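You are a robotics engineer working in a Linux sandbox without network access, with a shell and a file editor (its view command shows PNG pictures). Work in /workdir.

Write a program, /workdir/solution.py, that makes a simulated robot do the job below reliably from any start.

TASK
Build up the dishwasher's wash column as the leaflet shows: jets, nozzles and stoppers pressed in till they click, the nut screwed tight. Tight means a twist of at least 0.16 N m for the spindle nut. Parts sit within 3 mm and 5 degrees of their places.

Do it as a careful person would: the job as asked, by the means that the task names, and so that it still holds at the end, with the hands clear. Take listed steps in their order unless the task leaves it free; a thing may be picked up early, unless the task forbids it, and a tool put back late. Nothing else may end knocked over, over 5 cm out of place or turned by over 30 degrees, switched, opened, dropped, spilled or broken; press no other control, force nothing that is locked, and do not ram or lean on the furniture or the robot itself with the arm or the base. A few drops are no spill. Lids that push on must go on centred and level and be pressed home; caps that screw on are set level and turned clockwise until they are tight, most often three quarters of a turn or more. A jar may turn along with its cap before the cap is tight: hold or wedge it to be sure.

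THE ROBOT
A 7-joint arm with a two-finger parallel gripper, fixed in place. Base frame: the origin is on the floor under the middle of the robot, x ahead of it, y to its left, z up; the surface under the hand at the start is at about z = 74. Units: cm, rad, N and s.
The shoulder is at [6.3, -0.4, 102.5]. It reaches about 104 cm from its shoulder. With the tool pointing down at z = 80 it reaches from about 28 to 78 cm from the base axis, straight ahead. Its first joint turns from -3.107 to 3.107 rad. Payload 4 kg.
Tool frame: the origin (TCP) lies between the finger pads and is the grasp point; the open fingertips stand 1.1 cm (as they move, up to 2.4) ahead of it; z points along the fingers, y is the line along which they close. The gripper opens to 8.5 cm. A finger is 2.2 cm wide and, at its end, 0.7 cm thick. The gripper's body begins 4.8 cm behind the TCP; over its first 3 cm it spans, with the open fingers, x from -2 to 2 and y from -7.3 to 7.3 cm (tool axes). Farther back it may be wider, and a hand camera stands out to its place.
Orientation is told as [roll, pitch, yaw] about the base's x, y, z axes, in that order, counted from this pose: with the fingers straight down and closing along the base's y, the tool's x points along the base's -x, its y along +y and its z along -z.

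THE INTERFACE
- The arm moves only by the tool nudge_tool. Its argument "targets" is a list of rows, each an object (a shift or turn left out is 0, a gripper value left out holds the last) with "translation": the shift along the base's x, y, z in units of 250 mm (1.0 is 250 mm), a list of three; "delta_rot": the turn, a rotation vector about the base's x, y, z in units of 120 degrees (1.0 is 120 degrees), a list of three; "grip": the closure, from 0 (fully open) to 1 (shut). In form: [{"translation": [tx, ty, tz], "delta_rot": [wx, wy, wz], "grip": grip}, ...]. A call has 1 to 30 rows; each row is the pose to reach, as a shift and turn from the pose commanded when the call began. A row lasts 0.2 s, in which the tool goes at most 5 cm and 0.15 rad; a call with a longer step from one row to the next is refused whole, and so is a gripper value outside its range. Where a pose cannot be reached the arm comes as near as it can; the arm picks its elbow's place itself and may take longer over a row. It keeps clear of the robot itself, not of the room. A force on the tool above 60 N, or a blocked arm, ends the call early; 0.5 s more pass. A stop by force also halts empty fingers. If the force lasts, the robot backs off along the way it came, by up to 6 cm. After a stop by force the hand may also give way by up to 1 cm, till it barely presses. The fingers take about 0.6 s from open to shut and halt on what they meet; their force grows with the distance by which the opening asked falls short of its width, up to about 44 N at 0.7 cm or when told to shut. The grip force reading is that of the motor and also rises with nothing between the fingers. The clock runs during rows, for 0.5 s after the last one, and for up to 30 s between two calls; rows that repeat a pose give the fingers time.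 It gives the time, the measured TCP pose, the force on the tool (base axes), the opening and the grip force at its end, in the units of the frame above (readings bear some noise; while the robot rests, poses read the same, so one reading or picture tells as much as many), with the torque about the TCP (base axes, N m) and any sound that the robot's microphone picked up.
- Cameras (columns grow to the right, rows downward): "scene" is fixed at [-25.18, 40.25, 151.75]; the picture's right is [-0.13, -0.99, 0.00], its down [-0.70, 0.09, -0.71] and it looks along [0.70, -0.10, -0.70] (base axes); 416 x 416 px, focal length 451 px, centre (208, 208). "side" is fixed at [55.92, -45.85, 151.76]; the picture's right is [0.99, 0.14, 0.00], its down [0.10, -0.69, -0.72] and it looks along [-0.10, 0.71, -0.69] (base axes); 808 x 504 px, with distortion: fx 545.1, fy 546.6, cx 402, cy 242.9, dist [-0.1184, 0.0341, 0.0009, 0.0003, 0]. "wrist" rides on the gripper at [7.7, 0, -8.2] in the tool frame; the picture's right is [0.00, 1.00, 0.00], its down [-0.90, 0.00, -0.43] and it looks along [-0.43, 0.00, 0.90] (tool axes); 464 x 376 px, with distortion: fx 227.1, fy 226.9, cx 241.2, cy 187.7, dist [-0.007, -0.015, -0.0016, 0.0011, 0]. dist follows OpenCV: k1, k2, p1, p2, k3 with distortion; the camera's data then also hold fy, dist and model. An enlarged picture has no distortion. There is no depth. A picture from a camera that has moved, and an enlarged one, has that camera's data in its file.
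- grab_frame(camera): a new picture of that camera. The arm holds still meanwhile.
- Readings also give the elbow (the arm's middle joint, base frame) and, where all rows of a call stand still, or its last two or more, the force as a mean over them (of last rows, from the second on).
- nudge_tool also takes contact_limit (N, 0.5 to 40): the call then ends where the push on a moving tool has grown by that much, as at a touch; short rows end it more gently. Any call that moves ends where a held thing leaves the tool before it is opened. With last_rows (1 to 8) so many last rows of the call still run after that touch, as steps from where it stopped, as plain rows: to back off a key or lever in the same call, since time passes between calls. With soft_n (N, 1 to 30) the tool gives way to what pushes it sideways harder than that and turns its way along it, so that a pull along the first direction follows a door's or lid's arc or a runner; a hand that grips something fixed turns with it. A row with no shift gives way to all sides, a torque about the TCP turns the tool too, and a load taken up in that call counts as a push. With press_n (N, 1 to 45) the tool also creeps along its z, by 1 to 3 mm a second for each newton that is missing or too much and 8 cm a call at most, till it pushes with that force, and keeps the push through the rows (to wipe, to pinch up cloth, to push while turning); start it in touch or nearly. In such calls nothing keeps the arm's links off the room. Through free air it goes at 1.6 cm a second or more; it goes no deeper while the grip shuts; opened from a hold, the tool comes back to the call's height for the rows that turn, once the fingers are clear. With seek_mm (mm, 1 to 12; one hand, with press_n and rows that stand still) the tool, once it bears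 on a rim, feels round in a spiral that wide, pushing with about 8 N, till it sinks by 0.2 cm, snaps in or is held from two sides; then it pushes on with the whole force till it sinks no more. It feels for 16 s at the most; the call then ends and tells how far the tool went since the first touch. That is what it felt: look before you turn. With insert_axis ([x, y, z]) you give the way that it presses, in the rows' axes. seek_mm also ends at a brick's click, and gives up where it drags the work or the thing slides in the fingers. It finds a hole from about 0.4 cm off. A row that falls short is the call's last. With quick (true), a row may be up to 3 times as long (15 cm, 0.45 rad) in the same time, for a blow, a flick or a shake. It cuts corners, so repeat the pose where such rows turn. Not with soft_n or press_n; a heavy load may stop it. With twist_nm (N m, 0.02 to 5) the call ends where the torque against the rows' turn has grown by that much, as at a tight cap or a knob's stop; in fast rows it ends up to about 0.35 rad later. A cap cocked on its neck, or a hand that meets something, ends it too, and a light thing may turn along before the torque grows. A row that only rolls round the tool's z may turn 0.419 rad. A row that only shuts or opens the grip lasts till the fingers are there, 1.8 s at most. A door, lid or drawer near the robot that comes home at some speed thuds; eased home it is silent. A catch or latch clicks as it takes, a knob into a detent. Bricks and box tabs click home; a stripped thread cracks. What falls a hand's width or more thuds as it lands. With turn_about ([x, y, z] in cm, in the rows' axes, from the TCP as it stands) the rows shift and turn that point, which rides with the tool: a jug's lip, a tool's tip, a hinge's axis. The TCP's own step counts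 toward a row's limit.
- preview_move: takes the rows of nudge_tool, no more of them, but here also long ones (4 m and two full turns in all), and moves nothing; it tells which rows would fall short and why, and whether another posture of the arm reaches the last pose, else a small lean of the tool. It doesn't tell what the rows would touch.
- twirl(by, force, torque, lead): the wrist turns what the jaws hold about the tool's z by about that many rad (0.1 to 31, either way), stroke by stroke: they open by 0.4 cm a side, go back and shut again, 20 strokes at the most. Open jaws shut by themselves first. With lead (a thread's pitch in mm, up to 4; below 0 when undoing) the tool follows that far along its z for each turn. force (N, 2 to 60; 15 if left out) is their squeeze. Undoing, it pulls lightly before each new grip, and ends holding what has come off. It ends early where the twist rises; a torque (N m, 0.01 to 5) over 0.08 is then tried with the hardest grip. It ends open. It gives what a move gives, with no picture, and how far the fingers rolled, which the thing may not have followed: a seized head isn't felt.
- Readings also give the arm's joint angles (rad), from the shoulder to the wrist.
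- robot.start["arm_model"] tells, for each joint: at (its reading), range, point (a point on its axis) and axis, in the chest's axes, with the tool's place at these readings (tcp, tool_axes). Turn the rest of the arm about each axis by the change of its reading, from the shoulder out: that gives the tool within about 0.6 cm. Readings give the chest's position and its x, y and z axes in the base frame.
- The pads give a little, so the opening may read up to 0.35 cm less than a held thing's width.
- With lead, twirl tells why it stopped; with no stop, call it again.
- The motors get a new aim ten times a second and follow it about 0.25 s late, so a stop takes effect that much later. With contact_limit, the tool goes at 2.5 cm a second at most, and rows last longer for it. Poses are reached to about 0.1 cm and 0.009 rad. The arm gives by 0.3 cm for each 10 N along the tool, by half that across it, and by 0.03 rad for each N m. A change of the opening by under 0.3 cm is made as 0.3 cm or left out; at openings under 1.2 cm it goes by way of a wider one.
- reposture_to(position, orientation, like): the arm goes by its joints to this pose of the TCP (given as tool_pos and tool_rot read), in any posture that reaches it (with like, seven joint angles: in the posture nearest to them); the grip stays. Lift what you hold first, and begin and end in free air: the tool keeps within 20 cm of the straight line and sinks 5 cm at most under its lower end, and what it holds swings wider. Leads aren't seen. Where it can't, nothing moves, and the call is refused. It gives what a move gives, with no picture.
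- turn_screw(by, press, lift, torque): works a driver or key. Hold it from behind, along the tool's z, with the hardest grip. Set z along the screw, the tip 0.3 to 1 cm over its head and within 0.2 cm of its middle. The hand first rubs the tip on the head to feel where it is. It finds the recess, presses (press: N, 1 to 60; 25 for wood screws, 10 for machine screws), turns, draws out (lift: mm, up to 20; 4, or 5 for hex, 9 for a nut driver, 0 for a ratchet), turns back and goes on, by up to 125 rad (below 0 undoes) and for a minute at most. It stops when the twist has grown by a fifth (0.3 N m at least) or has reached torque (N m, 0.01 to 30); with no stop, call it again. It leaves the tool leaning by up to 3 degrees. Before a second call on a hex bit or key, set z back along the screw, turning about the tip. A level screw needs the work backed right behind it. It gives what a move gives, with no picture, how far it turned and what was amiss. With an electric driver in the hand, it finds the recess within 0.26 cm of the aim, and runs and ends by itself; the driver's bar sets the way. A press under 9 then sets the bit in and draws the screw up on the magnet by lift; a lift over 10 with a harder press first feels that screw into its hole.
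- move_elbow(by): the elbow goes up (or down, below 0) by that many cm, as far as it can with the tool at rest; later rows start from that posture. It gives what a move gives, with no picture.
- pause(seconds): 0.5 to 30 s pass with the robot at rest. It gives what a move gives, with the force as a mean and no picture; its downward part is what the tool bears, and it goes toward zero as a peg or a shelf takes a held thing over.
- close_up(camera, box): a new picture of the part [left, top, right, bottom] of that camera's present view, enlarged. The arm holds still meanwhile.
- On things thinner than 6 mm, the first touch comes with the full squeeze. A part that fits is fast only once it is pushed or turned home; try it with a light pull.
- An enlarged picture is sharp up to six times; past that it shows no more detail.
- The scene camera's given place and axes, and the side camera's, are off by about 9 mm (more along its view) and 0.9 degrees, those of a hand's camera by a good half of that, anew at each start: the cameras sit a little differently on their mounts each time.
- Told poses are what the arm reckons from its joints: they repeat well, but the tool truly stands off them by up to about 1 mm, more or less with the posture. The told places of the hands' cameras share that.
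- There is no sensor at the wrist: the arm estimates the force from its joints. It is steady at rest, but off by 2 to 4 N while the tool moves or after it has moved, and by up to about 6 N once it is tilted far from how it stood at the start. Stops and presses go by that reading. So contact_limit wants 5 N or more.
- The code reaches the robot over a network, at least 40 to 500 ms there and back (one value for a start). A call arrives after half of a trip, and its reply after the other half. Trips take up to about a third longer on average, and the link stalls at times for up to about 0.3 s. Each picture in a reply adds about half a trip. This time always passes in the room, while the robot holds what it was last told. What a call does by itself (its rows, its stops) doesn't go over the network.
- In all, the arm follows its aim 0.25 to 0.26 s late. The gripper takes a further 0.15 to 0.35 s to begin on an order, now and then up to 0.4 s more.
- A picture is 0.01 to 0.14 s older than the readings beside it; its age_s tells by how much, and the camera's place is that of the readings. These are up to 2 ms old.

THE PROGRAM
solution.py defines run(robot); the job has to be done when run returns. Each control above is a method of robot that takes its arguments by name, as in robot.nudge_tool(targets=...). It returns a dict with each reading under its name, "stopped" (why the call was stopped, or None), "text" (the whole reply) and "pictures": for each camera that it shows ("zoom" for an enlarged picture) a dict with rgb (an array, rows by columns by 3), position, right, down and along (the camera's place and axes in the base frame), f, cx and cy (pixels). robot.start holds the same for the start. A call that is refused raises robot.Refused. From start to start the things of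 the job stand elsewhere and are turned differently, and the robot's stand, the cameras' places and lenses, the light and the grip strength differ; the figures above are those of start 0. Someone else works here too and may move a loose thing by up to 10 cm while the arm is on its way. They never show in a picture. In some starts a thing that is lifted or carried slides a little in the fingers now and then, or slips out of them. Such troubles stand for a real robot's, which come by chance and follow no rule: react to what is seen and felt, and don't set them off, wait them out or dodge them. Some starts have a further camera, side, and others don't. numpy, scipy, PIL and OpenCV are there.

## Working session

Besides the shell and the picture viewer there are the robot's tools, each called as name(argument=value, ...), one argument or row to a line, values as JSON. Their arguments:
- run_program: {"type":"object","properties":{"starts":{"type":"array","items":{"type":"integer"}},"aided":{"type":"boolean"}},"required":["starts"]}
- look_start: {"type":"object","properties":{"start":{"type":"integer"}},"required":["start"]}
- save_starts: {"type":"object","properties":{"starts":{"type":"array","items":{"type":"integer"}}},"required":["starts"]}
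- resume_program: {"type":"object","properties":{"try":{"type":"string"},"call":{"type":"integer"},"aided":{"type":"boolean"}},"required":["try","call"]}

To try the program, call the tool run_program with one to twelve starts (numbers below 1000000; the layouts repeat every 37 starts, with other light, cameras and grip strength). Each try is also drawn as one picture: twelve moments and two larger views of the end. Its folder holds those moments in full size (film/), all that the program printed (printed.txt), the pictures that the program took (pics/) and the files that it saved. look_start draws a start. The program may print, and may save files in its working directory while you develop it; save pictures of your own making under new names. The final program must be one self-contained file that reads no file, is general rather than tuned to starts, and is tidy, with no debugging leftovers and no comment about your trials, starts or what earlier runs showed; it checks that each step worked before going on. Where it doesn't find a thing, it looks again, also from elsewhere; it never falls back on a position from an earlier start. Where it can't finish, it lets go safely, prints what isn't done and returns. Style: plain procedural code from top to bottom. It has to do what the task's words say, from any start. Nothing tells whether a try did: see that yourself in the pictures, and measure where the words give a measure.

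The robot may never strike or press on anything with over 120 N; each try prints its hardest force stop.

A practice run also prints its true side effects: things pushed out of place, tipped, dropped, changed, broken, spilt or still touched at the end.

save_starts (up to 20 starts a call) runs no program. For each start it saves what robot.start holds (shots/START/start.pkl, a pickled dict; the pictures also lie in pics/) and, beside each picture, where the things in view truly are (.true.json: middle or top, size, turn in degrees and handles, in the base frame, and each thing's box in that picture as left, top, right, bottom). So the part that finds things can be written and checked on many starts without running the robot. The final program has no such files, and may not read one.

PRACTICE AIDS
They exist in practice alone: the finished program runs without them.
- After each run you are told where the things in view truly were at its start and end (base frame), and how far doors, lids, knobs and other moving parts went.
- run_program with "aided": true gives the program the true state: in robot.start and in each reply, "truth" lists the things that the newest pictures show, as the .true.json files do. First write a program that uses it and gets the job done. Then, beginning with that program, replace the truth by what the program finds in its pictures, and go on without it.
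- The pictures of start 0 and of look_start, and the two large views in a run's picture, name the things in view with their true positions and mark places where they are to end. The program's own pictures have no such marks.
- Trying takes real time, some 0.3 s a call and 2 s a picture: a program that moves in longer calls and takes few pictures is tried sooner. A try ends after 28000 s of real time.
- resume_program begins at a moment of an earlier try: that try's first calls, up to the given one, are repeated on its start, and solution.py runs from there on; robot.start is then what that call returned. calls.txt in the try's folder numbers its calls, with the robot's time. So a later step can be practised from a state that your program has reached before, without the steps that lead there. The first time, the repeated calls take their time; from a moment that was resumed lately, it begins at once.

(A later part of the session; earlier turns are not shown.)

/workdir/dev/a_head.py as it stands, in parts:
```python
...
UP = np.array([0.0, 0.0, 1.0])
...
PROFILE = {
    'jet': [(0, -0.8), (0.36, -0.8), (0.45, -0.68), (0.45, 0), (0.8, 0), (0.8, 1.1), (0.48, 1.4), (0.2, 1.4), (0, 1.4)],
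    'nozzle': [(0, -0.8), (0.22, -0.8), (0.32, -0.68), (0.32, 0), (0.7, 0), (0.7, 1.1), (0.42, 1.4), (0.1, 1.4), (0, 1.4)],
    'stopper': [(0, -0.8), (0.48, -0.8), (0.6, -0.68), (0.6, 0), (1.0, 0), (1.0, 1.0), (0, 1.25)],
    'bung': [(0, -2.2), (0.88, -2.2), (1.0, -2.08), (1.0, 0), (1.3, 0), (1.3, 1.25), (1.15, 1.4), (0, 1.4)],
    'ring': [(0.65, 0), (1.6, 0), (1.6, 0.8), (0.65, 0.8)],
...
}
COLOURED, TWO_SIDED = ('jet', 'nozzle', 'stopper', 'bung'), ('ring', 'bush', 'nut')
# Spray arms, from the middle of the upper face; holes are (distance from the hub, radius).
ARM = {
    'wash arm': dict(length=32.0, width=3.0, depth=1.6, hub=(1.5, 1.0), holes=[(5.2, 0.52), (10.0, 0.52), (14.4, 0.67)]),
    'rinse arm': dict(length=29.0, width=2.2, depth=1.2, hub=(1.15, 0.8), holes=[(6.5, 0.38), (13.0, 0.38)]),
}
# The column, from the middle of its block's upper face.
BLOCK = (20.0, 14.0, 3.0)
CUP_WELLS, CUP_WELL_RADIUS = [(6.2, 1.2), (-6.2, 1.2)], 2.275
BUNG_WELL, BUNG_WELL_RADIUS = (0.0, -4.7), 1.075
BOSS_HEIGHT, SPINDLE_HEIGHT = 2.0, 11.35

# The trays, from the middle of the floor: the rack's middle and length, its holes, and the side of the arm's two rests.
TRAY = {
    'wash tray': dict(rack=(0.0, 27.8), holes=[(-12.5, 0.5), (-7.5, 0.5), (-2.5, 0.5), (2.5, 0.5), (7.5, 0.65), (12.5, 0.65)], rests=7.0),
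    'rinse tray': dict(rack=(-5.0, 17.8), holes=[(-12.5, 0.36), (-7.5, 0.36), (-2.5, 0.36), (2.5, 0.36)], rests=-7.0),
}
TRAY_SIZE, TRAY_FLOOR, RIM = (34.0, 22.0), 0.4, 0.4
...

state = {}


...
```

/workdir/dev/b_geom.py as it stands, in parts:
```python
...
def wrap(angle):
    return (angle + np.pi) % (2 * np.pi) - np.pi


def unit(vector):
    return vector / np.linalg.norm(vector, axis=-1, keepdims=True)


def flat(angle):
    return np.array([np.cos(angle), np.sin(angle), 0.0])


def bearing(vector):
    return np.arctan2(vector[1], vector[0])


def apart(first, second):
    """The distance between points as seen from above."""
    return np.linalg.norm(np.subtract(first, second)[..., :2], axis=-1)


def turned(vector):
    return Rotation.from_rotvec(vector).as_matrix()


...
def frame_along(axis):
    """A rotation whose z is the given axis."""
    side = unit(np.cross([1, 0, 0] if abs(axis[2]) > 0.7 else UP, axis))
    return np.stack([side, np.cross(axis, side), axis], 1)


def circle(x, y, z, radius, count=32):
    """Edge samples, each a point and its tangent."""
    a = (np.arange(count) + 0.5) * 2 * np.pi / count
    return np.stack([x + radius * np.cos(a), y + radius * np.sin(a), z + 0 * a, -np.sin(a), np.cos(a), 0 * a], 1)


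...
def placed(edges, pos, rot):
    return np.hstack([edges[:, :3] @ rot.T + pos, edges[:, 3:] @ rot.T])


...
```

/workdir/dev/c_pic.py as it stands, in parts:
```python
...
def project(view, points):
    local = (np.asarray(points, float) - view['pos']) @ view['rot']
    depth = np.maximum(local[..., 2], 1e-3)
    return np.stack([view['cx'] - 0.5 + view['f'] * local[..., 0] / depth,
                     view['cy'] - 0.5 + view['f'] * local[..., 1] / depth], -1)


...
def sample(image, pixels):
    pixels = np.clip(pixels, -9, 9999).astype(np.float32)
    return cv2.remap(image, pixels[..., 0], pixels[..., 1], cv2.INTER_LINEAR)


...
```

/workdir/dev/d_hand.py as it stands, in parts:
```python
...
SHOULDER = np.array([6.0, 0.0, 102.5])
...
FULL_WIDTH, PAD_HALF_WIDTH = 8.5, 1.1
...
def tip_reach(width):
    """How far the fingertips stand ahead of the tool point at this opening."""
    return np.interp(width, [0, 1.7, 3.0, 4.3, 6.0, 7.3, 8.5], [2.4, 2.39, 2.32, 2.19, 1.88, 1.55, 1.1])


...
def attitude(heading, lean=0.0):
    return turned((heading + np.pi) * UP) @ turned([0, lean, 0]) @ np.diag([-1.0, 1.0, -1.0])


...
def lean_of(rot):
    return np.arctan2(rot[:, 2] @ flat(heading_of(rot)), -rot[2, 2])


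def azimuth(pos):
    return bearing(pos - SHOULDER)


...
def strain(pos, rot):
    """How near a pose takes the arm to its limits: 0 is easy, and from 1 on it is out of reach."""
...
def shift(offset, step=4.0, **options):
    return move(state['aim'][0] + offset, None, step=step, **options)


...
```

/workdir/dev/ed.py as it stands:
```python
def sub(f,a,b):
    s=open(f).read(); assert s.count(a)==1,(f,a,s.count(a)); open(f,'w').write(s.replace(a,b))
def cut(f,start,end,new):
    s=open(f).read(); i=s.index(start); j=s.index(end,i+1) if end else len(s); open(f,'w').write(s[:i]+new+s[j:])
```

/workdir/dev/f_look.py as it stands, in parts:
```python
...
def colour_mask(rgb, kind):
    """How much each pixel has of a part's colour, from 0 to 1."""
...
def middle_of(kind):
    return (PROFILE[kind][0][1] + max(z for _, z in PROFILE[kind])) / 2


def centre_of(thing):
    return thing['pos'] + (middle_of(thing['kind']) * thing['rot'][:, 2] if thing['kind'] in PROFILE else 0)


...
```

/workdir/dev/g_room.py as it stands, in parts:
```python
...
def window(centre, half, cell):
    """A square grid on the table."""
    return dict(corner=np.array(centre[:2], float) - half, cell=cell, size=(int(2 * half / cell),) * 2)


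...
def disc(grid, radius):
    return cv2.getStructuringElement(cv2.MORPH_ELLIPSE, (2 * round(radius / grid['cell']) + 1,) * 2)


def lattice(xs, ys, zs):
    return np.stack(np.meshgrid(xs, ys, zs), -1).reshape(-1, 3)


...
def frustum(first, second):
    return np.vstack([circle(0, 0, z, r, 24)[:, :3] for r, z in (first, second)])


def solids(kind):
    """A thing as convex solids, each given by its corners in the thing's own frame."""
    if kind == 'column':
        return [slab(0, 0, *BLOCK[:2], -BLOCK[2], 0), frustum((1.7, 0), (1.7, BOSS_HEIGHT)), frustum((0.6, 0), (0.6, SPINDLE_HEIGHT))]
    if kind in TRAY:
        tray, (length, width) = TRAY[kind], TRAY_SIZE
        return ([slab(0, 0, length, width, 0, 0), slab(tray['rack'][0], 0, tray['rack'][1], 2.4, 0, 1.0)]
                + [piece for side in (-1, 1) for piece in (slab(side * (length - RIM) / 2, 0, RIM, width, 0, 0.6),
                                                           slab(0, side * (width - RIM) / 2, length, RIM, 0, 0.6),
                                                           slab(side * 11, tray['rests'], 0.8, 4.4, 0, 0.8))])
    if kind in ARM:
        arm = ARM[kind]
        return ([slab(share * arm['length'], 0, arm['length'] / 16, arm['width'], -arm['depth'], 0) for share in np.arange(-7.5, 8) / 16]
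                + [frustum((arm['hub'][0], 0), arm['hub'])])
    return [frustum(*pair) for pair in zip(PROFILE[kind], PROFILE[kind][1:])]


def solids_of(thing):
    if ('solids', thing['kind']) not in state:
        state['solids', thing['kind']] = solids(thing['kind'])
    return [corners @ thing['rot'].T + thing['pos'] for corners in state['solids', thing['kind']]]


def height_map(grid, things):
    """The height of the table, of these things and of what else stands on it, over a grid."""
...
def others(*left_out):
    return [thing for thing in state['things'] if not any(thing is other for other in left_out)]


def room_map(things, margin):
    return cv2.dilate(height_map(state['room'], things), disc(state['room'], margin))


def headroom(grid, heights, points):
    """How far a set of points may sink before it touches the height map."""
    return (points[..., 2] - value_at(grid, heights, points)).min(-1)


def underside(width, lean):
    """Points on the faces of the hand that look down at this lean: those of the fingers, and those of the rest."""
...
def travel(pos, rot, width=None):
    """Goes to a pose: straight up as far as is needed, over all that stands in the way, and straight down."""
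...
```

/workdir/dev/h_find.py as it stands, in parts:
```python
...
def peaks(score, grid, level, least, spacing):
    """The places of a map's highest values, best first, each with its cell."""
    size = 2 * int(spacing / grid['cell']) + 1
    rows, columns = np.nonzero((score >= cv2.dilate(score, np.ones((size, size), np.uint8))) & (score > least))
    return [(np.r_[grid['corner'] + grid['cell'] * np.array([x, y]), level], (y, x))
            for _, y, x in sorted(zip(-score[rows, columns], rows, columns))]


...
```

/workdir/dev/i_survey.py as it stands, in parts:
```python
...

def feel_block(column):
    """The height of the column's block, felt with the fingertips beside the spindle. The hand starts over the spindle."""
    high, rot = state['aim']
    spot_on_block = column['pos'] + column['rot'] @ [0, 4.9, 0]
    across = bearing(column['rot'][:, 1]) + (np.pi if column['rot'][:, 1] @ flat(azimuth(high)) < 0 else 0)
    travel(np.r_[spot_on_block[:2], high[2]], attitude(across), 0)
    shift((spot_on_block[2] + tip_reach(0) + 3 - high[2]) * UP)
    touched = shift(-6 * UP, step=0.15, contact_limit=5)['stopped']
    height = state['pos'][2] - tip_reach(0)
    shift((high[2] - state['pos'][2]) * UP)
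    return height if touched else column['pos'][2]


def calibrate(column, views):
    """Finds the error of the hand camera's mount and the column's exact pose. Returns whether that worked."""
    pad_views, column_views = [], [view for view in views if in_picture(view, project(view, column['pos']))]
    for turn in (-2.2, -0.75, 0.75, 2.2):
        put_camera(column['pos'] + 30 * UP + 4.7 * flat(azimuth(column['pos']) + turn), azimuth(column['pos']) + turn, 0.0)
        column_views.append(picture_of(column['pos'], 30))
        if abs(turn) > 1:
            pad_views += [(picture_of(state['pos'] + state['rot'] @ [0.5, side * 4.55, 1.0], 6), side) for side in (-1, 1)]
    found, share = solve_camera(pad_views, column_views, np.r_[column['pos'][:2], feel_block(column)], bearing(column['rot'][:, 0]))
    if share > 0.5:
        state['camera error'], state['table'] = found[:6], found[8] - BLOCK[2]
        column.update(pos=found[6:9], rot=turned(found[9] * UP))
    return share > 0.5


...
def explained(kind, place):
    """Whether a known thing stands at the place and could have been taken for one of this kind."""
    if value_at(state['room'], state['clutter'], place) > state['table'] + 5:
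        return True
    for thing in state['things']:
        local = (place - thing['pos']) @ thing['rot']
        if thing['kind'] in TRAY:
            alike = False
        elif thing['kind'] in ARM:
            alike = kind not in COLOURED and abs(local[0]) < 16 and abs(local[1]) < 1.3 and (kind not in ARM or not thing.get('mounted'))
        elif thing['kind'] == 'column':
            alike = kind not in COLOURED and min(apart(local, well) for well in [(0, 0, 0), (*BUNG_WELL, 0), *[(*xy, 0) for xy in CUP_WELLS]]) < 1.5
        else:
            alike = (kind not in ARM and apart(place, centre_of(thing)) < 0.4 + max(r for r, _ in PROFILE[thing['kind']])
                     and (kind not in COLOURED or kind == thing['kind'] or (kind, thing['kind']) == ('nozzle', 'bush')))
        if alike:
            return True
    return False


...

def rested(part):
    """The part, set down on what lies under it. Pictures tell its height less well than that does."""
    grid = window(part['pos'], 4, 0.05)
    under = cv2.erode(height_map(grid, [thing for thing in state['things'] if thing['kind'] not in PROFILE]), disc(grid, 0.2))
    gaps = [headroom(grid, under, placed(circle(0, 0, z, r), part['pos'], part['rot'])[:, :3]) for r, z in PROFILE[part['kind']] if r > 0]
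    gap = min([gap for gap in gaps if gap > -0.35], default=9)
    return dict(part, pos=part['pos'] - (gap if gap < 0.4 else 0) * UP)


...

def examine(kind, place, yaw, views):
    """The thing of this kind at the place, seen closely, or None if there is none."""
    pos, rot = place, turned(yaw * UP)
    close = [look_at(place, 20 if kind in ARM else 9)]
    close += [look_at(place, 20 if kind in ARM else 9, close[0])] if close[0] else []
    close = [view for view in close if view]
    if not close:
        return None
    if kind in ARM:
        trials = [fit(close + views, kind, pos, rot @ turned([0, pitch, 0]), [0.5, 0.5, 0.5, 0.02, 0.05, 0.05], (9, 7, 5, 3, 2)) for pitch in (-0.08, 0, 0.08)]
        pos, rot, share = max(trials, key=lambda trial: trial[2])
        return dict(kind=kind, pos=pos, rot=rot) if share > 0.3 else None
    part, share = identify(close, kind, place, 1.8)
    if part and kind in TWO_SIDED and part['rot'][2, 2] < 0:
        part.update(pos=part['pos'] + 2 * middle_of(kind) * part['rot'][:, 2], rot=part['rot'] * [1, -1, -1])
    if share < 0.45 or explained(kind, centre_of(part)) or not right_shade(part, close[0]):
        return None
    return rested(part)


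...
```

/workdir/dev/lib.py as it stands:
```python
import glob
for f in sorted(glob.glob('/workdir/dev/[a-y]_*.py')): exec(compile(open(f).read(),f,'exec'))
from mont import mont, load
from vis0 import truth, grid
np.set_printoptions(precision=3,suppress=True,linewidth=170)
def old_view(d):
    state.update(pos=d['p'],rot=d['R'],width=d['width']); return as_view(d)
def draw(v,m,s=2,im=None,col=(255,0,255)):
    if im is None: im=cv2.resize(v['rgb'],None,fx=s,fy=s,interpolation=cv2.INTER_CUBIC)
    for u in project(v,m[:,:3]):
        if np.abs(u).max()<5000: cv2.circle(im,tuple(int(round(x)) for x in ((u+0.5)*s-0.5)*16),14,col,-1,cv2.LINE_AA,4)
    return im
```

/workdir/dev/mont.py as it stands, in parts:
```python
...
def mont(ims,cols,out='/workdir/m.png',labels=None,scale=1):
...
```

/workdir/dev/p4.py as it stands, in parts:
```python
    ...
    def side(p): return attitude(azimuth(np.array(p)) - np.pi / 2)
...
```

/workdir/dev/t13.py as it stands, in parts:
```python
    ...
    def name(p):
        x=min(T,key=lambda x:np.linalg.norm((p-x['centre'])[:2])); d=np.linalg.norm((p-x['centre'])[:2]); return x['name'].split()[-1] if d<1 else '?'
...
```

View /workdir/m.png

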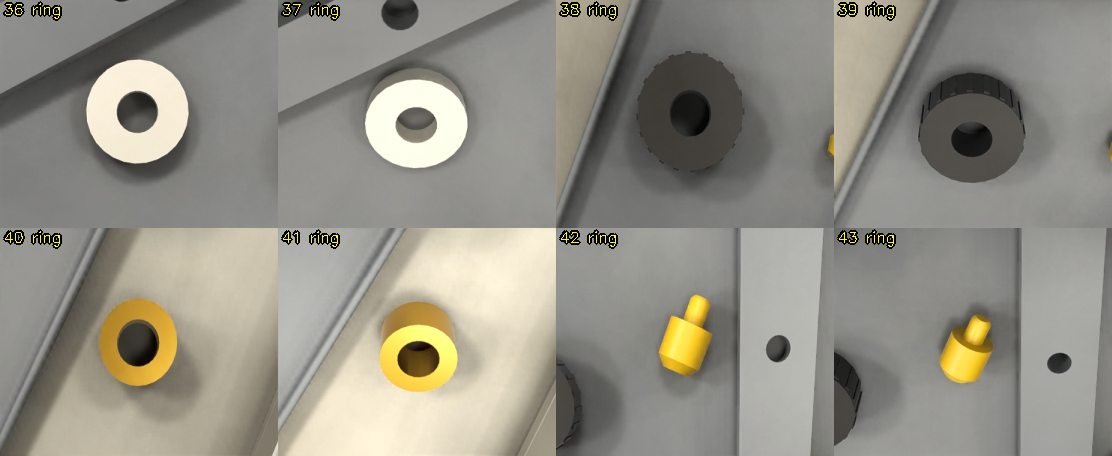

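```bash
cd /workdir/dev; python3 - <<'E'
from ed import *
sub('a_head.py',"""COLOURED, TWO_SIDED = ('jet', 'nozzle', 'stopper', 'bung'), ('ring', 'bush', 'nut')
""","""COLOURED, TWO_SIDED = ('jet', 'nozzle', 'stopper', 'bung'), ('ring', 'bush', 'nut')
# The parts that are pressed in: their arm, and their holes' distances from its hub.
PLUGS = {'stopper': ('wash arm', [14.4]), 'jet': ('wash arm', [5.2, 10.0]), 'nozzle': ('rinse arm', [6.5, 13.0])}
# How a part is held: its radius there, the stretch of its height that the pads touch, the height that they
# should stay above, and how far over its seat it may be let go.
HOLD = {'jet': (0.8, 0, 1.1, 0.05, 0.4), 'nozzle': (0.7, 0, 1.1, 0.05, 0.4), 'stopper': (1.0, 0, 1.0, 0.05, 0.4),
        'bung': (1.3, 0, 1.25, -0.2, 1.0), 'cup': (2.15, 2.3, 3.4, 1.9, 0.9), 'ring': (1.6, 0, 0.8, -0.2, 3.2), 'bush': (1.2, 0, 1.6, 0, 2.5),
        'nut': (1.6, 0, 1.5, 0.2, 0.0), 'wash arm': (1.5, -1.6, 0, -1.6, 2.5), 'rinse arm': (1.15, -1.2, 0.4, -1.2, 2.5)}
""")
sub('g_room.py',""", frustum((1.7, 0), (1.7, BOSS_HEIGHT)), frustum((0.6, 0), (0.6, SPINDLE_HEIGHT))]
""",""", frustum((1.7, 0), (1.7, BOSS_HEIGHT))]
    if kind == 'spindle':
        return [frustum((0.6, 0), (0.6, SPINDLE_HEIGHT))]
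""")
sub('i_survey.py',"if thing['kind'] in TRAY:\n            alike = False","if thing['kind'] in (*TRAY, 'spindle'):\n            alike = False")
cut('i_survey.py','def feel_block','def calibrate','''def feel_block(column):
    """The height of the column's block, felt with the fingertips near one of its corners."""
    high, corner = state['aim'][0][2], column['pos'] + column['rot'] @ [7.5, -4.5, 0]
    heading = min(bearing(corner - column['pos']) + np.pi / 4 * np.array([1, 3, 5, 7]), key=lambda a: abs(wrap(a - azimuth(corner))))
    travel(np.r_[corner[:2], high], attitude(heading), 0)
    shift((corner[2] + tip_reach(0) + 3 - high) * UP)
    heights = [column['pos'][2] + 3]
    for _ in range(4):
        shift((column['pos'][2] - 3 + tip_reach(0) - state['pos'][2]) * UP, step=0.15, contact_limit=5)
        heights.append(state['pos'][2] - tip_reach(0))
        shift(0.6 * UP)
        if abs(heights[-1] - heights[-2]) < 0.06:
            break
    shift((high - state['pos'][2]) * UP)
    return heights[-1]


''')
cut('i_survey.py','def rested','def examine','''def gap_under(part):
    """How far a part seems to float over the table, tray, column or arm under it."""
    grid = window(part['pos'], 5, 0.05)
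    under = cv2.erode(height_map(grid, [thing for thing in state['things'] if thing['kind'] not in PROFILE]), disc(grid, 0.2))
    gaps = [headroom(grid, under, placed(circle(0, 0, z, r), part['pos'], part['rot'])[:, :3]) for r, z in PROFILE[part['kind']] if r > 0]
    return min([gap for gap in gaps if gap > -0.35], default=np.inf)


def rested(part):
    """The part, set down on what lies under it. Pictures tell its height less well than that does."""
    gap = gap_under(part)
    return dict(part, pos=part['pos'] - (gap if gap < 0.45 else 0) * UP)


def right_shade(part, view):
    """Whether a part is as light or dark as it should be; that tells the rings, the bush and the nut apart."""
    if part['kind'] not in TWO_SIDED:
        return True
    radius, height = np.mean(PROFILE[part['kind']], 0)
    core = placed(circle(0, 0, height, radius), part['pos'], part['rot'])[:, :3]
    colour = np.median(sample(view['smooth'], project(view, core)[None])[0], 0)
    light, brass = colour[0] / np.percentile(view['smooth'][..., 0], 60), colour_mask(colour, 'bush') > 0.3
    return {'bush': brass, 'ring': light > 0.95 and not brass, 'nut': light < 1.05 and not brass}[part['kind']]


''')
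sub('i_survey.py',"if share < 0.45 or explained","if not part or share < (0.5 if gap_under(part) < 0.45 else 0.7) or explained")
E
cat > j_grasp.py <<'E'


# ---------------------------------------------------------------- planning

def mounted(kind):
    return [thing for thing in state['things'] if thing['kind'] == kind and thing.get('mounted')]


def loose(kind):
    return [thing for thing in state['things'] if thing['kind'] == kind and not thing.get('mounted')]


def on_spindle(kind):
    return kind in (*TWO_SIDED, *ARM)


def proper_yaw(kind):
    return bearing(state['column']['rot'][:, 0]) + (np.pi / 2 if kind == 'rinse arm' else 0)


def seats(kind):
    """The free places for a part of this kind, each told as the part would be once it is mounted there."""
    base = mounted(PLUGS[kind][0])[0] if kind in PLUGS else state['column']
    if kind in PLUGS:
        spots = [(side * x, 0, 0) for x in PLUGS[kind][1] for side in (-1, 1)]
    elif on_spindle(kind):
        stack = sum(len(mounted(other)) * thickness for other, thickness in THICKNESS.items())
        spots = [(0, 0, BOSS_HEIGHT + stack + (ARM[kind]['depth'] if kind in ARM else 0))]
    else:
        spots = [(*BUNG_WELL, 0)] if kind == 'bung' else [(*well, -WELL_DEPTH) for well in CUP_WELLS]
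    places = [dict(kind=kind, pos=base['pos'] + base['rot'] @ spot, rot=turned(proper_yaw(kind) * UP), mounted=base, spot=np.array(spot, float)) for spot in spots]
    return [place for place in places if all(np.linalg.norm(place['pos'] - other['pos']) > 1 for other in mounted(kind))]


def riders(arm):
    return [thing for thing in state['things'] if thing.get('mounted') is arm]


def turn_arm_model(arm, yaw):
    """Notes that a mounted arm, with what is pressed into it, stands at this yaw."""
    arm['rot'] = turned(yaw * UP)
    for plug in riders(arm):
        plug['pos'] = arm['pos'] + arm['rot'] @ plug['spot']


def contacts(part):
    """Ways for the pads to meet a part: the hand's heading, the width between them, and points along their touch."""
    kind, axis = part['kind'], part['rot'][:, 2]
    radius, low, high = HOLD[kind][:3]
    line = part['pos'] + np.outer(np.linspace(low, high, 7)[1:-1], axis)
    if kind in ARM:
        return [(bearing(side * part['rot'][:, 0]), 2 * radius, line + x * part['rot'][:, 0]) for side in (-1, 1) for x in (0, -3.5, 3.5, -7, 7)]
    if abs(axis[2]) > 0.98:
        return [(heading, 2 * radius, line) for heading in np.arange(24) * np.pi / 12]
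    ways = [(bearing(side * axis), 2 * radius, line) for side in (-1, 1)]
    if abs(axis[2]) < 0.2:
        ways += [(bearing(axis) + side * np.pi / 2, np.ptp(np.array(PROFILE[kind])[:, 1]), centre_of(part)[None]) for side in (-1, 1)]
    return ways


def in_hand(part, pos, rot, width):
    """The part in the frame of a hand at this pose, as the pads will have set it straight."""
    axis, across = part['rot'][:, 2] @ rot, np.array([0.0, 1.0, 0.0])
    if abs(axis[1]) > 0.7:
        frame = frame_along(np.sign(axis[1]) * across)
    else:
        frame = np.stack([np.cross(across, unit(axis * [1, 0, 1])), across, unit(axis * [1, 0, 1])], 1)
    centre = (centre_of(part) - pos) @ rot * [1, 0, 1]
    return dict(kind=part['kind'], pos=centre - (centre_of(part) - part['pos']) @ part['rot'][:, 2] * frame[:, 2], rot=frame, width=width)


def upright_lean(held):
    """The hand's lean at which the held part stands upright."""
    return np.arctan2(held['rot'][0, 2], -held['rot'][2, 2])


def finger_points(width, opening, lean):
    return np.vstack([underside(width, lean)[0], underside(opening, lean)[0]])


def effort(pos, rot):
    return max(strain(pos, rot), strain(pos + 6 * UP, rot))


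def grips(part, for_seat):
    """Ways to take a part, best first. With for_seat, the pads leave free the end that goes into its seat."""
    kind, things, grid = part['kind'], others(part), window(centre_of(part), 12 if part['kind'] in ARM else 8, 0.05)
    fine, coarse = height_map(grid, things), room_map(things, 0.8)
    maps = [(gap, cv2.dilate(fine, disc(grid, margin)), cost) for gap, margin, cost in ((0.7, 0.35, 0), (0.4, 0.2, 0.15), (0.22, 0.1, 0.4))]
    slides, lifts, found = np.arange(-12, 13) * 0.1, np.arange(40) * 0.1, []
    for heading, width, line in contacts(part):
        tip = tip_reach(width)
        for lean in np.radians([-30, -20, -15, -10, -5, 0, 10, 20, 30, 45, 60]):
            rot = attitude(heading, lean)
            start = line.mean(0) - tip * rot[:, 2]
            held, load = in_hand(part, start, rot, width), effort(start, rot)
            if load >= 1 or for_seat and not can_stand(held):
                continue
            body = 0.5 - headroom(state['room'], coarse, underside(width + 1.4, lean)[1] @ rot.T + start)
            corners = lattice([-PAD_HALF_WIDTH, PAD_HALF_WIDTH], [0], [tip - 3.75, tip]) @ rot.T
            for gap, heights, cost in maps:
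                starts = start + np.outer(slides, flat(heading))
                floor = -headroom(grid, heights, finger_points(width, width + 2 * gap, lean) @ rot.T + starts[:, None])
                poses = starts[:, None] + (np.maximum(floor + 0.05, body)[:, None] + lifts)[..., None] * UP
                x, _, z = np.moveaxis((line - poses[:, :, None]) @ rot, -1, 0)
                depth = np.clip(np.minimum(tip - z, PAD_HALF_WIDTH - np.abs(x)), -0.1, 0.7).mean(-1)
                costs = np.interp(depth, [0.14, 0.15, 0.35, 0.7], [99, 1.6, 0.5, 0]) + 0.15 * np.abs(x.mean(-1)) + 0.03 * np.abs(tip - 1.1 - z.mean(-1))
                if for_seat:
                    spare = ((poses[:, :, None] + corners - part['pos']) @ part['rot'][:, 2]).min(-1) - HOLD[kind][3]
                    costs += np.interp(spare, [-0.41, -0.4, -0.01, 0, 0.15], [99, 1.1, 0.8, 0.25, 0]) + 99 * (kind == 'nut') * (np.abs(x.mean(-1)) > 0.05)
                best = np.unravel_index(costs.argmin(), costs.shape)
                if costs[best] < 9:
                    found.append(dict(part=part, pos=poses[best], rot=rot, opening=width + 2 * gap, held=in_hand(part, poses[best], rot, width),
                                      floor=starts[best[0], 2] + floor[best[0]],
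                                      cost=costs[best] + cost + 0.6 * load ** 2 + 0.5 * abs(lean) + 0.1 * apart(line.mean(0), centre_of(part))))
    return sorted(found, key=lambda grip: grip['cost'])


def can_stand(held):
    """Whether the hand can lean so that the held part stands upright; for the nut it must not lean at all."""
    lean = upright_lean(held)
    return abs(held['rot'][1, 2]) < 0.5 and (abs(lean) < 0.06 if held['kind'] == 'nut' else -0.75 < lean < 1.55)


def seat_maps(kind):
    """The free seats for a kind, each with the height maps that the fingers and the rest of the hand have to clear there."""
    things = [thing for thing in state['things'] if not (on_spindle(kind) and thing['kind'] == 'spindle')]
    coarse, found = room_map(things, 0.6), []
    for seat in seats(kind):
        grid = window(seat['pos'], 12 if kind in ARM else 8, 0.1)
        found.append((seat, grid, cv2.dilate(height_map(grid, things), disc(grid, 0.2)), coarse))
    return found


def sag(seat):
    """How far a seat sinks under a push, since the arms rock on the spindle."""
    return 0.05 * abs(seat['spot'][0]) if seat['kind'] in PLUGS else 0.0


def seating(held, maps):
    """The best way to put the held part on a free seat, or None. It tells the hand's attitude, and how far short of the seat it has to stop."""
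    kind, lean, found = held['kind'], upright_lean(held), []
    fingers, body = finger_points(held['width'], held['width'] + 0.8, lean), underside(held['width'] + 0.8, lean)[1]
    for seat, grid, fine, coarse in maps if can_stand(held) else []:
        for heading in proper_yaw(kind) + np.arange(0, 2 * np.pi, np.pi if kind in ARM else np.pi / 18):
            rot = attitude(heading, lean)
            pos = seat['pos'] - rot @ held['pos']
            load = max(effort(pos, rot), strain(pos + (10 if on_spindle(kind) else 3) * UP, rot))
            if load >= 1:
                continue
            room = headroom(state['room'], coarse, body @ rot.T + pos) - sag(seat) - 0.2
            short = max(0, -room, -headroom(grid, fine, fingers @ rot.T + pos))
            if on_spindle(kind) and abs(held['pos'][0]) < 3:
                short = max(short, state['column']['pos'][2] + SPINDLE_HEIGHT - pos[2] - 4.4 * np.cos(lean))
            if short <= HOLD[kind][4] and not (kind in PLUGS and room < 0):
                turn = abs(wrap(heading - azimuth(pos)))
                found.append(dict(seat=seat, rot=rot, short=short, cost=0.8 * load ** 2 + 0.1 * short + 0.15 * max(0, 2 - room) + 0.05 * turn))
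    return min(found, key=lambda way: way['cost'], default=None)


def parking_places():
    """Clear places on the trays' floors, the handiest first."""
    room, level = state['room'], state['table'] + TRAY_FLOOR
    clear = cv2.distanceTransform(np.uint8(np.abs(room_map(state['things'], 0) - level) < 0.1), cv2.DIST_L2, 5) * room['cell']
    y, x = np.indices(room['size']) * room['cell'] + (room['corner'] - SHOULDER[:2])[::-1, None, None]
    score = np.where(clear > 2, np.minimum(clear, 4.2) + 10 - np.maximum(np.abs(np.hypot(x, y) - 52), 8) / 6 + 0.01 * clear, 0).astype(np.float32)
    return [place for place, _ in peaks(score, room, level, 0, 3)][:4]


def parking(held, places, heights):
    """The best way to lay the held part down so that it can be taken better: upright, or else a plug on its side."""
    kind, found = held['kind'], []
    corners = np.vstack(solids_of(held))
    for lean in np.r_[np.radians([-25, -10, 0, 15, 30, 45, 60]), np.clip(upright_lean(held), -0.45, 1.05)]:
        fingers, body = finger_points(held['width'], held['width'] + 1.0, lean), underside(held['width'] + 1.0, lean)[1]
        for place in places:
            for heading in azimuth(place) + np.arange(-5, 6) * 0.5:
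                rot = attitude(heading, lean)
                pos = place - rot @ centre_of(held)
                pos[2] = place[2] - (corners @ rot[2]).min()
                drop = max(0, place[2] - pos[2] - (fingers @ rot[2]).min(), 0.5 - headroom(state['room'], heights, body @ rot.T + pos))
                axis, load = rot @ held['rot'][:, 2], effort(pos, rot)
                tilt = np.arccos(np.clip(abs(axis[2]) if kind in TWO_SIDED else axis[2], -1, 1))
                lying = abs(tilt - np.pi / 2) + 0.3 * max(0, abs(wrap(bearing(axis) - azimuth(place))) - 0.8)
                miss = min(4 * tilt + 0.1, lying) if kind in COLOURED else min(tilt, lying + 1)
                if load < 1 and drop < 0.8:
                    found.append(dict(pos=pos + drop * UP, rot=rot, cost=2 * miss + drop + 0.6 * load ** 2 + 0.3 * abs(lean)
                                      + 0.01 * apart(place, state['pos']) + 0.02 * max(0, apart(place, SHOULDER) - 58)))
    return min(found, key=lambda way: way['cost'], default=None)


def swing_path(arm, yaw):
    """The hand's poses for turning a mounted arm to this yaw by one of its ends, or None if it cannot be done."""
    now, kind, found = bearing(arm['rot'][:, 0]), arm['kind'], []
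    heights, width = room_map(others(arm, *riders(arm)), 0.8), ARM[kind]['width']
    hand = np.vstack(underside(width + 1.6, 0))
    angles = np.linspace(now, now + wrap(yaw - now), int(abs(wrap(yaw - now)) / 0.06) + 2)
    if any(headroom(state['room'], state['clutter'], arm['pos'] + np.outer([-17, -13, 13, 17], flat(angle))) < 2.5 for angle in angles):
        return None
    for end in (0, np.pi):
        for facing in (0, np.pi):
            path = [(arm['pos'] + (ARM[kind]['length'] / 2 - 4) * flat(angle + end) + (tip_reach(width) - 0.8 * ARM[kind]['depth']) * UP,
                     attitude(angle + end + facing)) for angle in angles]
            load = max(effort(*pose) for pose in path)
            if load < 1 and all(headroom(state['room'], heights, hand @ rot.T + pos) > 0.3 for pos, rot in path):
                found.append((load, path))
    return min(found, key=lambda way: way[0], default=(0, None))[1]


def best_grip(kind, for_seat):
    """The best grip on a loose part of this kind, either to mount it or to lay it down elsewhere; None if there is none."""
    maps, places, heights = seat_maps(kind), parking_places(), room_map(state['things'], 0.8)
    best, least = None, np.inf
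    for grip in sorted((grip for part in loose(kind) for grip in grips(part, for_seat)), key=lambda grip: grip['cost'])[:60 if for_seat else 25]:
        way = grip['cost'] < least - 0.3 and (seating(grip['held'], maps) if for_seat else parking(grip['held'], places, heights))
        if way and grip['cost'] + way['cost'] < least:
            best, least = dict(grip, way=way, for_seat=for_seat), grip['cost'] + way['cost']
    return best


def plan(kind):
    """How to go on with a kind of part: a grip, and the arm that has to be swung first, if any, with its new yaw."""
    arms = [arm for name in ARM for arm in mounted(name)][::-1]
    for for_seat in (True, False):
        grip = best_grip(kind, for_seat)
        if grip:
            return grip, None, None
        for turn in np.radians([30, -30, 60, -60, 90, -90]):
            for arm in arms:
                now = bearing(arm['rot'][:, 0])
                if swing_path(arm, now + turn):
                    turn_arm_model(arm, now + turn)
                    grip = best_grip(kind, for_seat)
                    turn_arm_model(arm, now)
                    if grip:
                        return grip, arm, now + turn
    return None, None, None
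E
python3 - <<'E'
from ed import *
sub('a_head.py',"BOSS_HEIGHT, SPINDLE_HEIGHT = 2.0, 11.35\n","WELL_DEPTH, BOSS_HEIGHT, SPINDLE_HEIGHT = 2.2, 2.0, 11.35\nTHICKNESS = {'ring': 0.8, 'wash arm': 2.6, 'bush': 1.6, 'rinse arm': 2.0}\n")
sub('a_head.py',"state = {}\n","""LEAFLET = ['bung', 'cup', 'cup', 'ring', 'wash arm'] + ['stopper'] * 2 + ['jet'] * 4 + ['bush', 'rinse arm'] + ['nozzle'] * 4 + ['ring', 'nut']

state = {}
""")
E
cat > t21.py <<'E'
from lib import *
import time,sys,pickle
def setup(name):
    d=pickle.load(open(f'/workdir/runs/{name}/log.pkl','rb'))[-1]
    state.update(room=window(SHOULDER,110,0.4),table=d['table'],clutter=d['clutter'],things=[t for t in d['things'] if t['pos'][2]>73.5],held=None,pos=np.array([50,0,100.]))
    state['column']=state['things'][0]
    state['things'].append(dict(state['column'],kind='spindle'))
def dry(name,verbose=True):
    setup(name); out=[]; t0=time.time()
    for kind in LEAFLET:
        if not loose(kind): out.append(kind[:3]+':NONE'); 
        for k in range(4 if loose(kind) else 0):
            g,arm,yaw=plan(kind)
            if not g: out.append(kind[:3]+':FAIL'); state['things']=others(loose(kind)[0]); break
            if arm: out.append('swing%.0f'%np.degrees(wrap(yaw-bearing(arm['rot'][:,0])))); turn_arm_model(arm,yaw)
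            state['things']=others(g['part']); w=g['way']
            s='%s %.0f/%.0f c%.1f+%.1f'%(kind[:3],np.degrees(lean_of(g['rot'])),np.degrees(lean_of(w['rot'])),g['cost'],w['cost'])
            if g['for_seat']:
                out.append(s+(' s%.1f'%w['short'] if w['short']>0 and kind in PLUGS else '')); state['things'].append(w['seat']); break
            ax=w['rot']@g['held']['rot'][:,2]; c=w['pos']+w['rot']@centre_of(g['held'])
            out.append('PARK '+s+' tilt %.0f>%.0f'%(np.degrees(np.arccos(g['part']['rot'][2,2])),np.degrees(np.arccos(ax[2]))))
            ax=UP if ax[2]>0.8 else unit(ax*[1,1,0])
            p=dict(kind=kind,pos=c-middle_of(kind)*ax,rot=frame_along(ax)); p['pos'][2]-=np.vstack(solids_of(p))[:,2].min()-state['table']-0.4
            state['things'].append(p)
        else:
            if seats(kind): state['things'].append(seats(kind)[0])
    print(name[4:],round(time.time()-t0),'s:','; '.join(out),flush=True)
if __name__=='__main__':
    for n in sys.argv[1:]: dry(n)
E
python3 t21.py 011_start0 011_start7 012_start12
```

```text
start0 22 s: bun 10/10 c0.5+0.1; cup 0/0 c0.2+0.0; PARK cup -5/45 c0.5+4.0 tilt 179>129; cup -15/75 c0.6+1.0; rin 0/-0 c0.5+0.3; was 0/-0 c0.3+0.2; sto 0/0 c0.6+0.0; sto 0/1 c0.7+0.1; jet 0/0 c0.6+0.0; PARK jet 0/0 c0.6+0.1 tilt 90>90; jet -10/80 c1.0+0.4; PARK jet -5/0 c0.8+0.2 tilt 91>86; jet -5/85 c0.8+0.6; PARK jet -15/0 c1.6+0.1 tilt 91>90; jet -10/80 c1.0+0.8; bus 0/-0 c0.3+0.0; rin 10/12 c1.3+0.1; noz 0/0 c0.6+0.0; noz -5/85 c1.9+0.5 s0.3; PARK noz 10/0 c0.4+0.2 tilt 90>90; swing60; noz -5/85 c0.9+0.5; PARK noz 0/0 c0.9+0.2 tilt 90>90; swing30; noz -5/85 c0.9+0.6; rin 0/0 c0.7+0.0; nut 0/-0 c0.5+0.0
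start7 23 s: bun -15/-15 c0.6+0.2; cup 0/0 c0.1+0.0; cup 10/10 c0.4+0.1; rin 0/-0 c0.6+0.3; was 0/-0 c0.3+0.2; sto 0/1 c0.7+0.0; sto 0/-0 c0.7+0.0; swing30; jet -5/85 c1.7+1.0 s0.3; PARK jet 30/30 c0.8+0.8 tilt 90>90; jet -10/80 c1.0+0.7; jet:FAIL; jet:FAIL; bus 0/0 c0.3+0.0; rin 0/-0 c0.7+0.0; noz -5/87 c2.2+0.2 s0.3; PARK noz 0/0 c0.9+0.5 tilt 90>90; noz -5/85 c0.9+0.2; PARK noz 0/0 c0.9+0.6 tilt 90>90; noz -5/85 c0.9+0.7; noz:FAIL; rin 0/-0 c0.7+0.0; nut 0/-0 c0.5+0.0
start12 15 s: bun 20/21 c0.7+0.1; cup 0/0 c0.1+0.0; cup 45/44 c0.9+0.1; rin 0/0 c0.5+0.3; was 0/0 c0.3+0.2; sto 0/-0 c0.8+0.0; sto -10/-1 c0.8+0.1; jet -20/71 c2.2+0.8; jet -20/70 c2.3+0.9 s0.3; PARK jet 0/0 c0.1+0.5 tilt 90>90; swing30; jet -10/80 c1.0+0.6; PARK jet 0/0 c0.8+0.4 tilt 90>90; swing30; jet -5/85 c0.8+0.7; bus 0/-0 c0.3+0.0; rin 20/20 c0.7+0.1; noz 0/0 c0.6+0.0; noz -5/85 c1.1+0.1; noz -20/71 c3.1+0.1 s0.3; PARK noz 0/0 c0.5+0.4 tilt 90>90; noz -5/85 c0.9+0.5; rin 0/0 c0.7+0.0; nut 0/-0 c0.5+0.0
```

```bash
cd /workdir/dev; cat > t22.py <<'E'
from t21 import *
ims=[];lab=[]
for n in sys.argv[1:]:
    setup(n)
    state['things']=[t for t in state['things'] if t['kind'] not in ARM and t['kind'] not in ('cup','bung')]
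    for p in loose('jet')+loose('nozzle'):
        if p['rot'][2,2]>0.9: continue
        g=window(centre_of(p),6,0.05); h=height_map(g,state['things'])
        im=cv2.applyColorMap(np.uint8(np.clip((h-state['table'])*100,0,255)),cv2.COLORMAP_VIRIDIS)[::-1,:,::-1]
        a,b=grips(p,True),grips(p,False)
        ims.append(im); lab.append('%s r%.0f h%.0f %s %s'%(n[9:],apart(p['pos'],SHOULDER),np.degrees(wrap(bearing(p['rot'][:,2])-azimuth(p['pos']))),'%.1f'%a[0]['cost'] if a else '-','%.1f'%b[0]['cost'] if b else '-'))
mont(ims,6,labels=lab,scale=0.9)
E
python3 t22.py 011_start0 011_start7 012_start12
```

```text
(no output)
```

View /workdir/m.png

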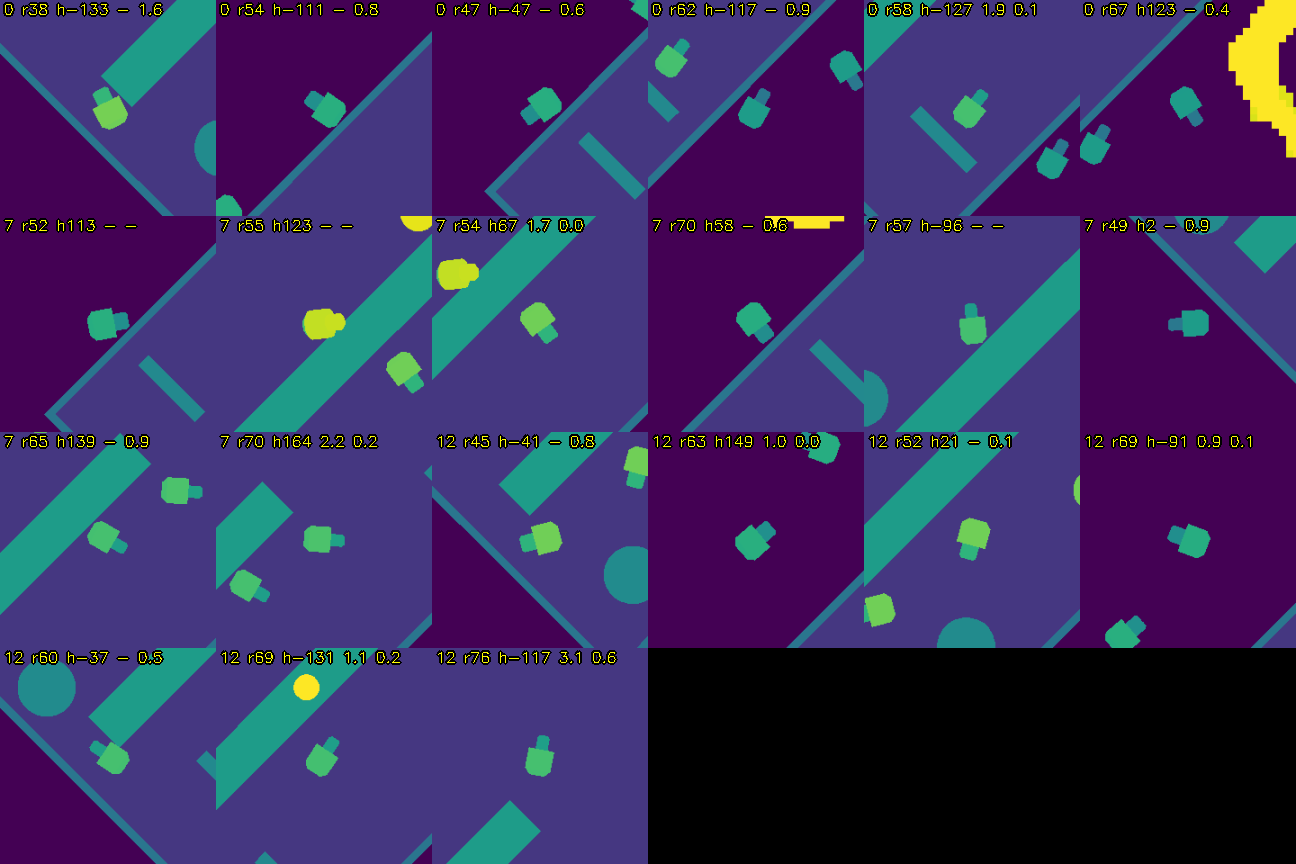

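```bash
cd /workdir/dev; python3 - <<'E'
from ed import *
cut('j_grasp.py','def contacts','def upright_lean','''def contacts(part, for_seat):
    """Ways for the pads to meet a part: the hand's heading, the width between them, and the points at which they touch."""
    kind, axis = part['kind'], part['rot'][:, 2]
    radius, low, high = HOLD[kind][:3]
    line = part['pos'] + np.outer(np.linspace(low, high, 7)[1:-1], axis)
    if kind in ARM:
        return [(bearing(side * part['rot'][:, 0]), 2 * radius, line + x * part['rot'][:, 0]) for side in (-1, 1) for x in (0, -3.5, 3.5, -7, 7)]
    if abs(axis[2]) > 0.98:
        return [(heading, 2 * radius, line) for heading in np.arange(24) * np.pi / 12]
    ways, corners = [(bearing(side * axis), 2 * radius, line) for side in (-1, 1)], np.vstack(solids_of(part))
    for heading in [] if for_seat else bearing(axis) + np.arange(48) * np.pi / 24:
        across = corners @ flat(heading + np.pi / 2)
        ends = np.array([corners[across < across.min() + 0.03].mean(0), corners[across > across.max() - 0.03].mean(0)])
        if abs(np.sin(heading - bearing(axis))) > 0.1 and np.ptp(across) > 0.88 * np.linalg.norm(ends[1] - ends[0]):
            ways.append((heading, np.ptp(across), ends))
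    return ways


def in_hand(part, pos, rot, width):
    """The part in the frame of a hand at this pose. The pads set it straight if it lies nearly square to them."""
    held = dict(kind=part['kind'], pos=(part['pos'] - pos) @ rot, rot=rot.T @ part['rot'], width=width)
    if abs(held['rot'][1, 2]) < 0.21:
        centre, axis, across = centre_of(held) * [1, 0, 1], unit(held['rot'][:, 2] * [1, 0, 1]), np.array([0.0, 1.0, 0.0])
        held['rot'] = np.stack([np.cross(across, axis), across, axis], 1)
        held['pos'] = held['pos'] + centre - centre_of(held)
    return held


''')
sub('j_grasp.py',"in contacts(part):","in contacts(part, for_seat):")
sub('j_grasp.py',"for lean in np.radians([-30, -20, -15, -10, -5, 0, 10, 20, 30, 45, 60]):","for lean in np.radians([-30, -20, -15, -10, -5, 0, 10, 20, 30, 45, 60] if len(line) > 2 else [-15, 0, 20, 40]):")
sub('j_grasp.py',"""-0.1, 0.7).mean(-1)
""","""-0.1, 0.7)
                depth = depth.mean(-1) if len(line) > 2 else 0.7 * depth.min(-1)
""")
sub('j_grasp.py',"abs(held['rot'][1, 2]) < 0.5 and","abs(held['rot'][1, 2]) < 0.1 and")
E
(python3 t21.py 011_start7 012_start1 012_start2 012_start3 012_start4 012_start5 > o1.txt &  python3 t21.py 011_start8 011_start9 011_start19 012_start6 012_start10 012_start11 012_start13 > o2.txt; wait); cat o1.txt o2.txt | sed -E 's/ c([0-9.]+)\+[0-9.]+/ \1/g; s/(cup|rin|was|bus|nut|sto|jet|noz|bun) -?[0-9]\/-?[0-9] 0.[0-9]; //g; s/ tilt 9.>9.//g'
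```

```text
start7 25 s: bun -15/-15 0.6; cup 10/10 0.4; swing30; jet -5/85 1.7 s0.3; PARK jet 0/0 1.0; swing30; jet -5/85 0.8; PARK jet 30/30 0.8; jet -5/85 0.8; PARK jet 40/0 1.6 tilt 118>91; jet -5/85 0.8; noz -5/87 2.2 s0.3; PARK noz 0/0 0.4; noz -5/85 0.9; PARK noz 0/0 0.5; noz -5/85 0.9; PARK noz 0/0 0.9; noz -5/85 0.9; nut 0/-0 0.5
start1 17 s: bun 10/10 0.5; cup:NONE; jet -10/80 2.0 s0.2; jet -5/86 2.0; PARK jet 0/0 0.8 tilt 88>88; jet -15/75 1.5; PARK jet -15/-10 0.8; jet -15/75 1.5; rin 0/-0 1.0; noz -5/84 0.9; noz -5/85 1.0; PARK noz 0/0 0.4; swing30; noz -5/85 0.9; PARK noz -15/-10 0.8 tilt 90>88; noz -20/70 2.7 s0.3; nut 0/0 0.5
start2 19 s: bun 10/11 0.6; sto 10/10 1.1; sto -15/-15 1.3; jet -5/85 0.9; PARK jet 0/0 0.2; jet -5/85 0.8; PARK jet 0/0 0.3 tilt 89>89; jet -5/85 0.8; PARK jet -15/-10 1.6; jet -5/85 0.8; rin 10/10 0.6; noz -5/85 1.6; PARK noz 0/0 0.4 tilt 89>89; noz -5/85 0.9; PARK noz -15/-10 0.9; swing30; noz -5/85 0.9; PARK noz 0/0 1.5; noz -20/70 2.7 s0.3; rin:NONE; nut 0/1 0.5
start3 14 s: bun 10/13 0.5; cup 20/20 0.5; swing30; jet -10/80 1.0; jet -10/80 1.3; swing30; jet -5/85 1.8 s0.2; PARK jet -10/-10 0.4; jet -10/80 1.0; rin 10/10 0.6; noz -5/85 0.9; noz -5/84 1.0; PARK noz 0/0 0.2; noz -5/85 0.9; rin 0/0 1.1; nut 0/-1 0.6
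start4 16 s: bun -15/-15 0.6; was -30/-32 0.9; sto -5/-5 1.1; swing-30; jet -5/85 0.8; jet -10/80 1.2; swing-30; jet -5/86 1.7 s0.3; PARK jet 10/0 0.4 tilt 91>101; jet -10/80 1.0; noz -5/86 0.9; noz -5/85 0.9; noz -5/86 1.0; PARK noz 0/0 0.6; noz -5/85 0.9; nut 0/0 0.5
start5 25 s: bun 20/20 0.6; cup 45/45 0.8; swing30; jet -5/85 0.9; PARK jet 0/0 0.3 tilt 89>89; jet -10/80 1.1; PARK jet 0/0 0.5 tilt 89>89; swing30; jet -5/85 0.8; PARK noz -10/-10 0.6; noz -5/85 0.9; PARK noz 0/0 0.9 tilt 89>89; noz -5/85 0.9; PARK noz -20/-10 1.0 tilt 95>85; noz -5/85 0.9; PARK noz 40/30 1.2 tilt 90>88; noz -5/85 0.9; nut 0/0 0.5
start8 17 s: sto 10/7 0.9; sto 0/88 0.8; jet -5/84 0.9; jet 60/-30 3.7 s0.3; PARK jet 0/0 0.6; swing60; jet -10/80 1.0; bus:FAIL; rin -20/-20 0.7; noz -5/85 1.0; noz -5/86 1.2; noz:NONE; nut 0/1 0.5
start9 34 s: bun 10/9 0.4; PARK cup -5/60 0.4 tilt 179>114; cup -20/70 0.6; sto -5/-4 1.0; swing-30; jet -15/75 2.0; PARK jet 0/0 0.3; jet -10/80 1.0; PARK jet 0/60 0.7 tilt 153>93; jet -10/80 1.0; PARK noz 0/0 0.4; noz -5/85 0.9; PARK noz 0/0 0.5 tilt 89>89; noz -5/85 0.9; PARK noz -15/-10 0.9; noz -5/85 0.9; noz:FAIL; nut 0/-1 0.6
start19 34 s: bun 10/9 0.5; PARK cup -5/60 0.5 tilt 179>114; cup -20/70 0.7; jet -10/81 1.2; swing30; jet -5/85 1.0; PARK jet 0/0 0.3; jet -10/80 1.0; PARK jet -15/-10 1.4 tilt 91>86; jet -10/80 1.0; PARK noz 0/0 0.4; noz -5/85 0.9; PARK noz 0/0 0.4; noz -5/85 0.9; PARK noz -15/-10 1.1 tilt 91>86; noz -5/85 0.9; noz:FAIL; rin -5/-5 1.2; nut 0/-0 0.5
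start6 18 s: bun 10/10 0.5; cup 10/10 0.3; cup 20/20 0.5; sto 10/10 1.1; sto -15/-15 1.4; swing30; jet -10/79 1.0; swing30; jet -5/85 0.8; PARK jet 0/0 0.3; jet -15/75 1.5; PARK jet 0/0 0.3 tilt 89>89; jet -15/75 1.5; noz -5/85 0.9; noz -5/85 1.1; noz -20/81 2.7; nut 0/-0 0.5
start10 15 s: bun 20/20 0.6; cup 10/10 0.3; sto 10/10 1.0; jet -5/85 0.8; jet -5/85 0.9; PARK jet 0/0 0.1; jet -10/80 1.0; rin 20/20 0.7; noz -5/85 2.1 s0.3; PARK noz 20/0 0.8; swing-30; noz -5/85 0.9; PARK noz 0/0 1.4 tilt 89>89; swing-30; noz -5/85 0.9; nut 0/-0 0.5
start11 25 s: bun 10/11 0.5; cup 10/10 0.3; jet -10/81 1.7 s0.3; PARK jet 0/0 0.3; jet -15/75 1.5; PARK jet 0/0 1.0; swing-30; jet -10/80 1.0; PARK noz 0/0 0.4 tilt 89>89; noz -5/85 0.9; PARK noz -15/0 0.7; noz -5/85 0.9; PARK noz 20/0 0.8; noz -5/85 0.9; PARK noz 0/0 0.8 tilt 89>89; swing30; noz -5/85 0.9; nut 0/-0 0.5
start13 19 s: bun -10/-10 0.5; swing30; jet -5/85 0.9; jet -5/85 1.0; PARK jet 0/0 0.6; jet -10/80 1.0; PARK jet -5/30 1.3 tilt 124>89; swing30; jet -10/80 1.0; swing30; noz -5/85 0.9; noz -5/85 0.9; noz -5/85 1.7 s0.3; noz -5/85 1.8; nut 0/0 0.5
```

```bash
cd /workdir/dev; python3 t22.py 011_start9 011_start19 012_start6
```

```text
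(no output)
```

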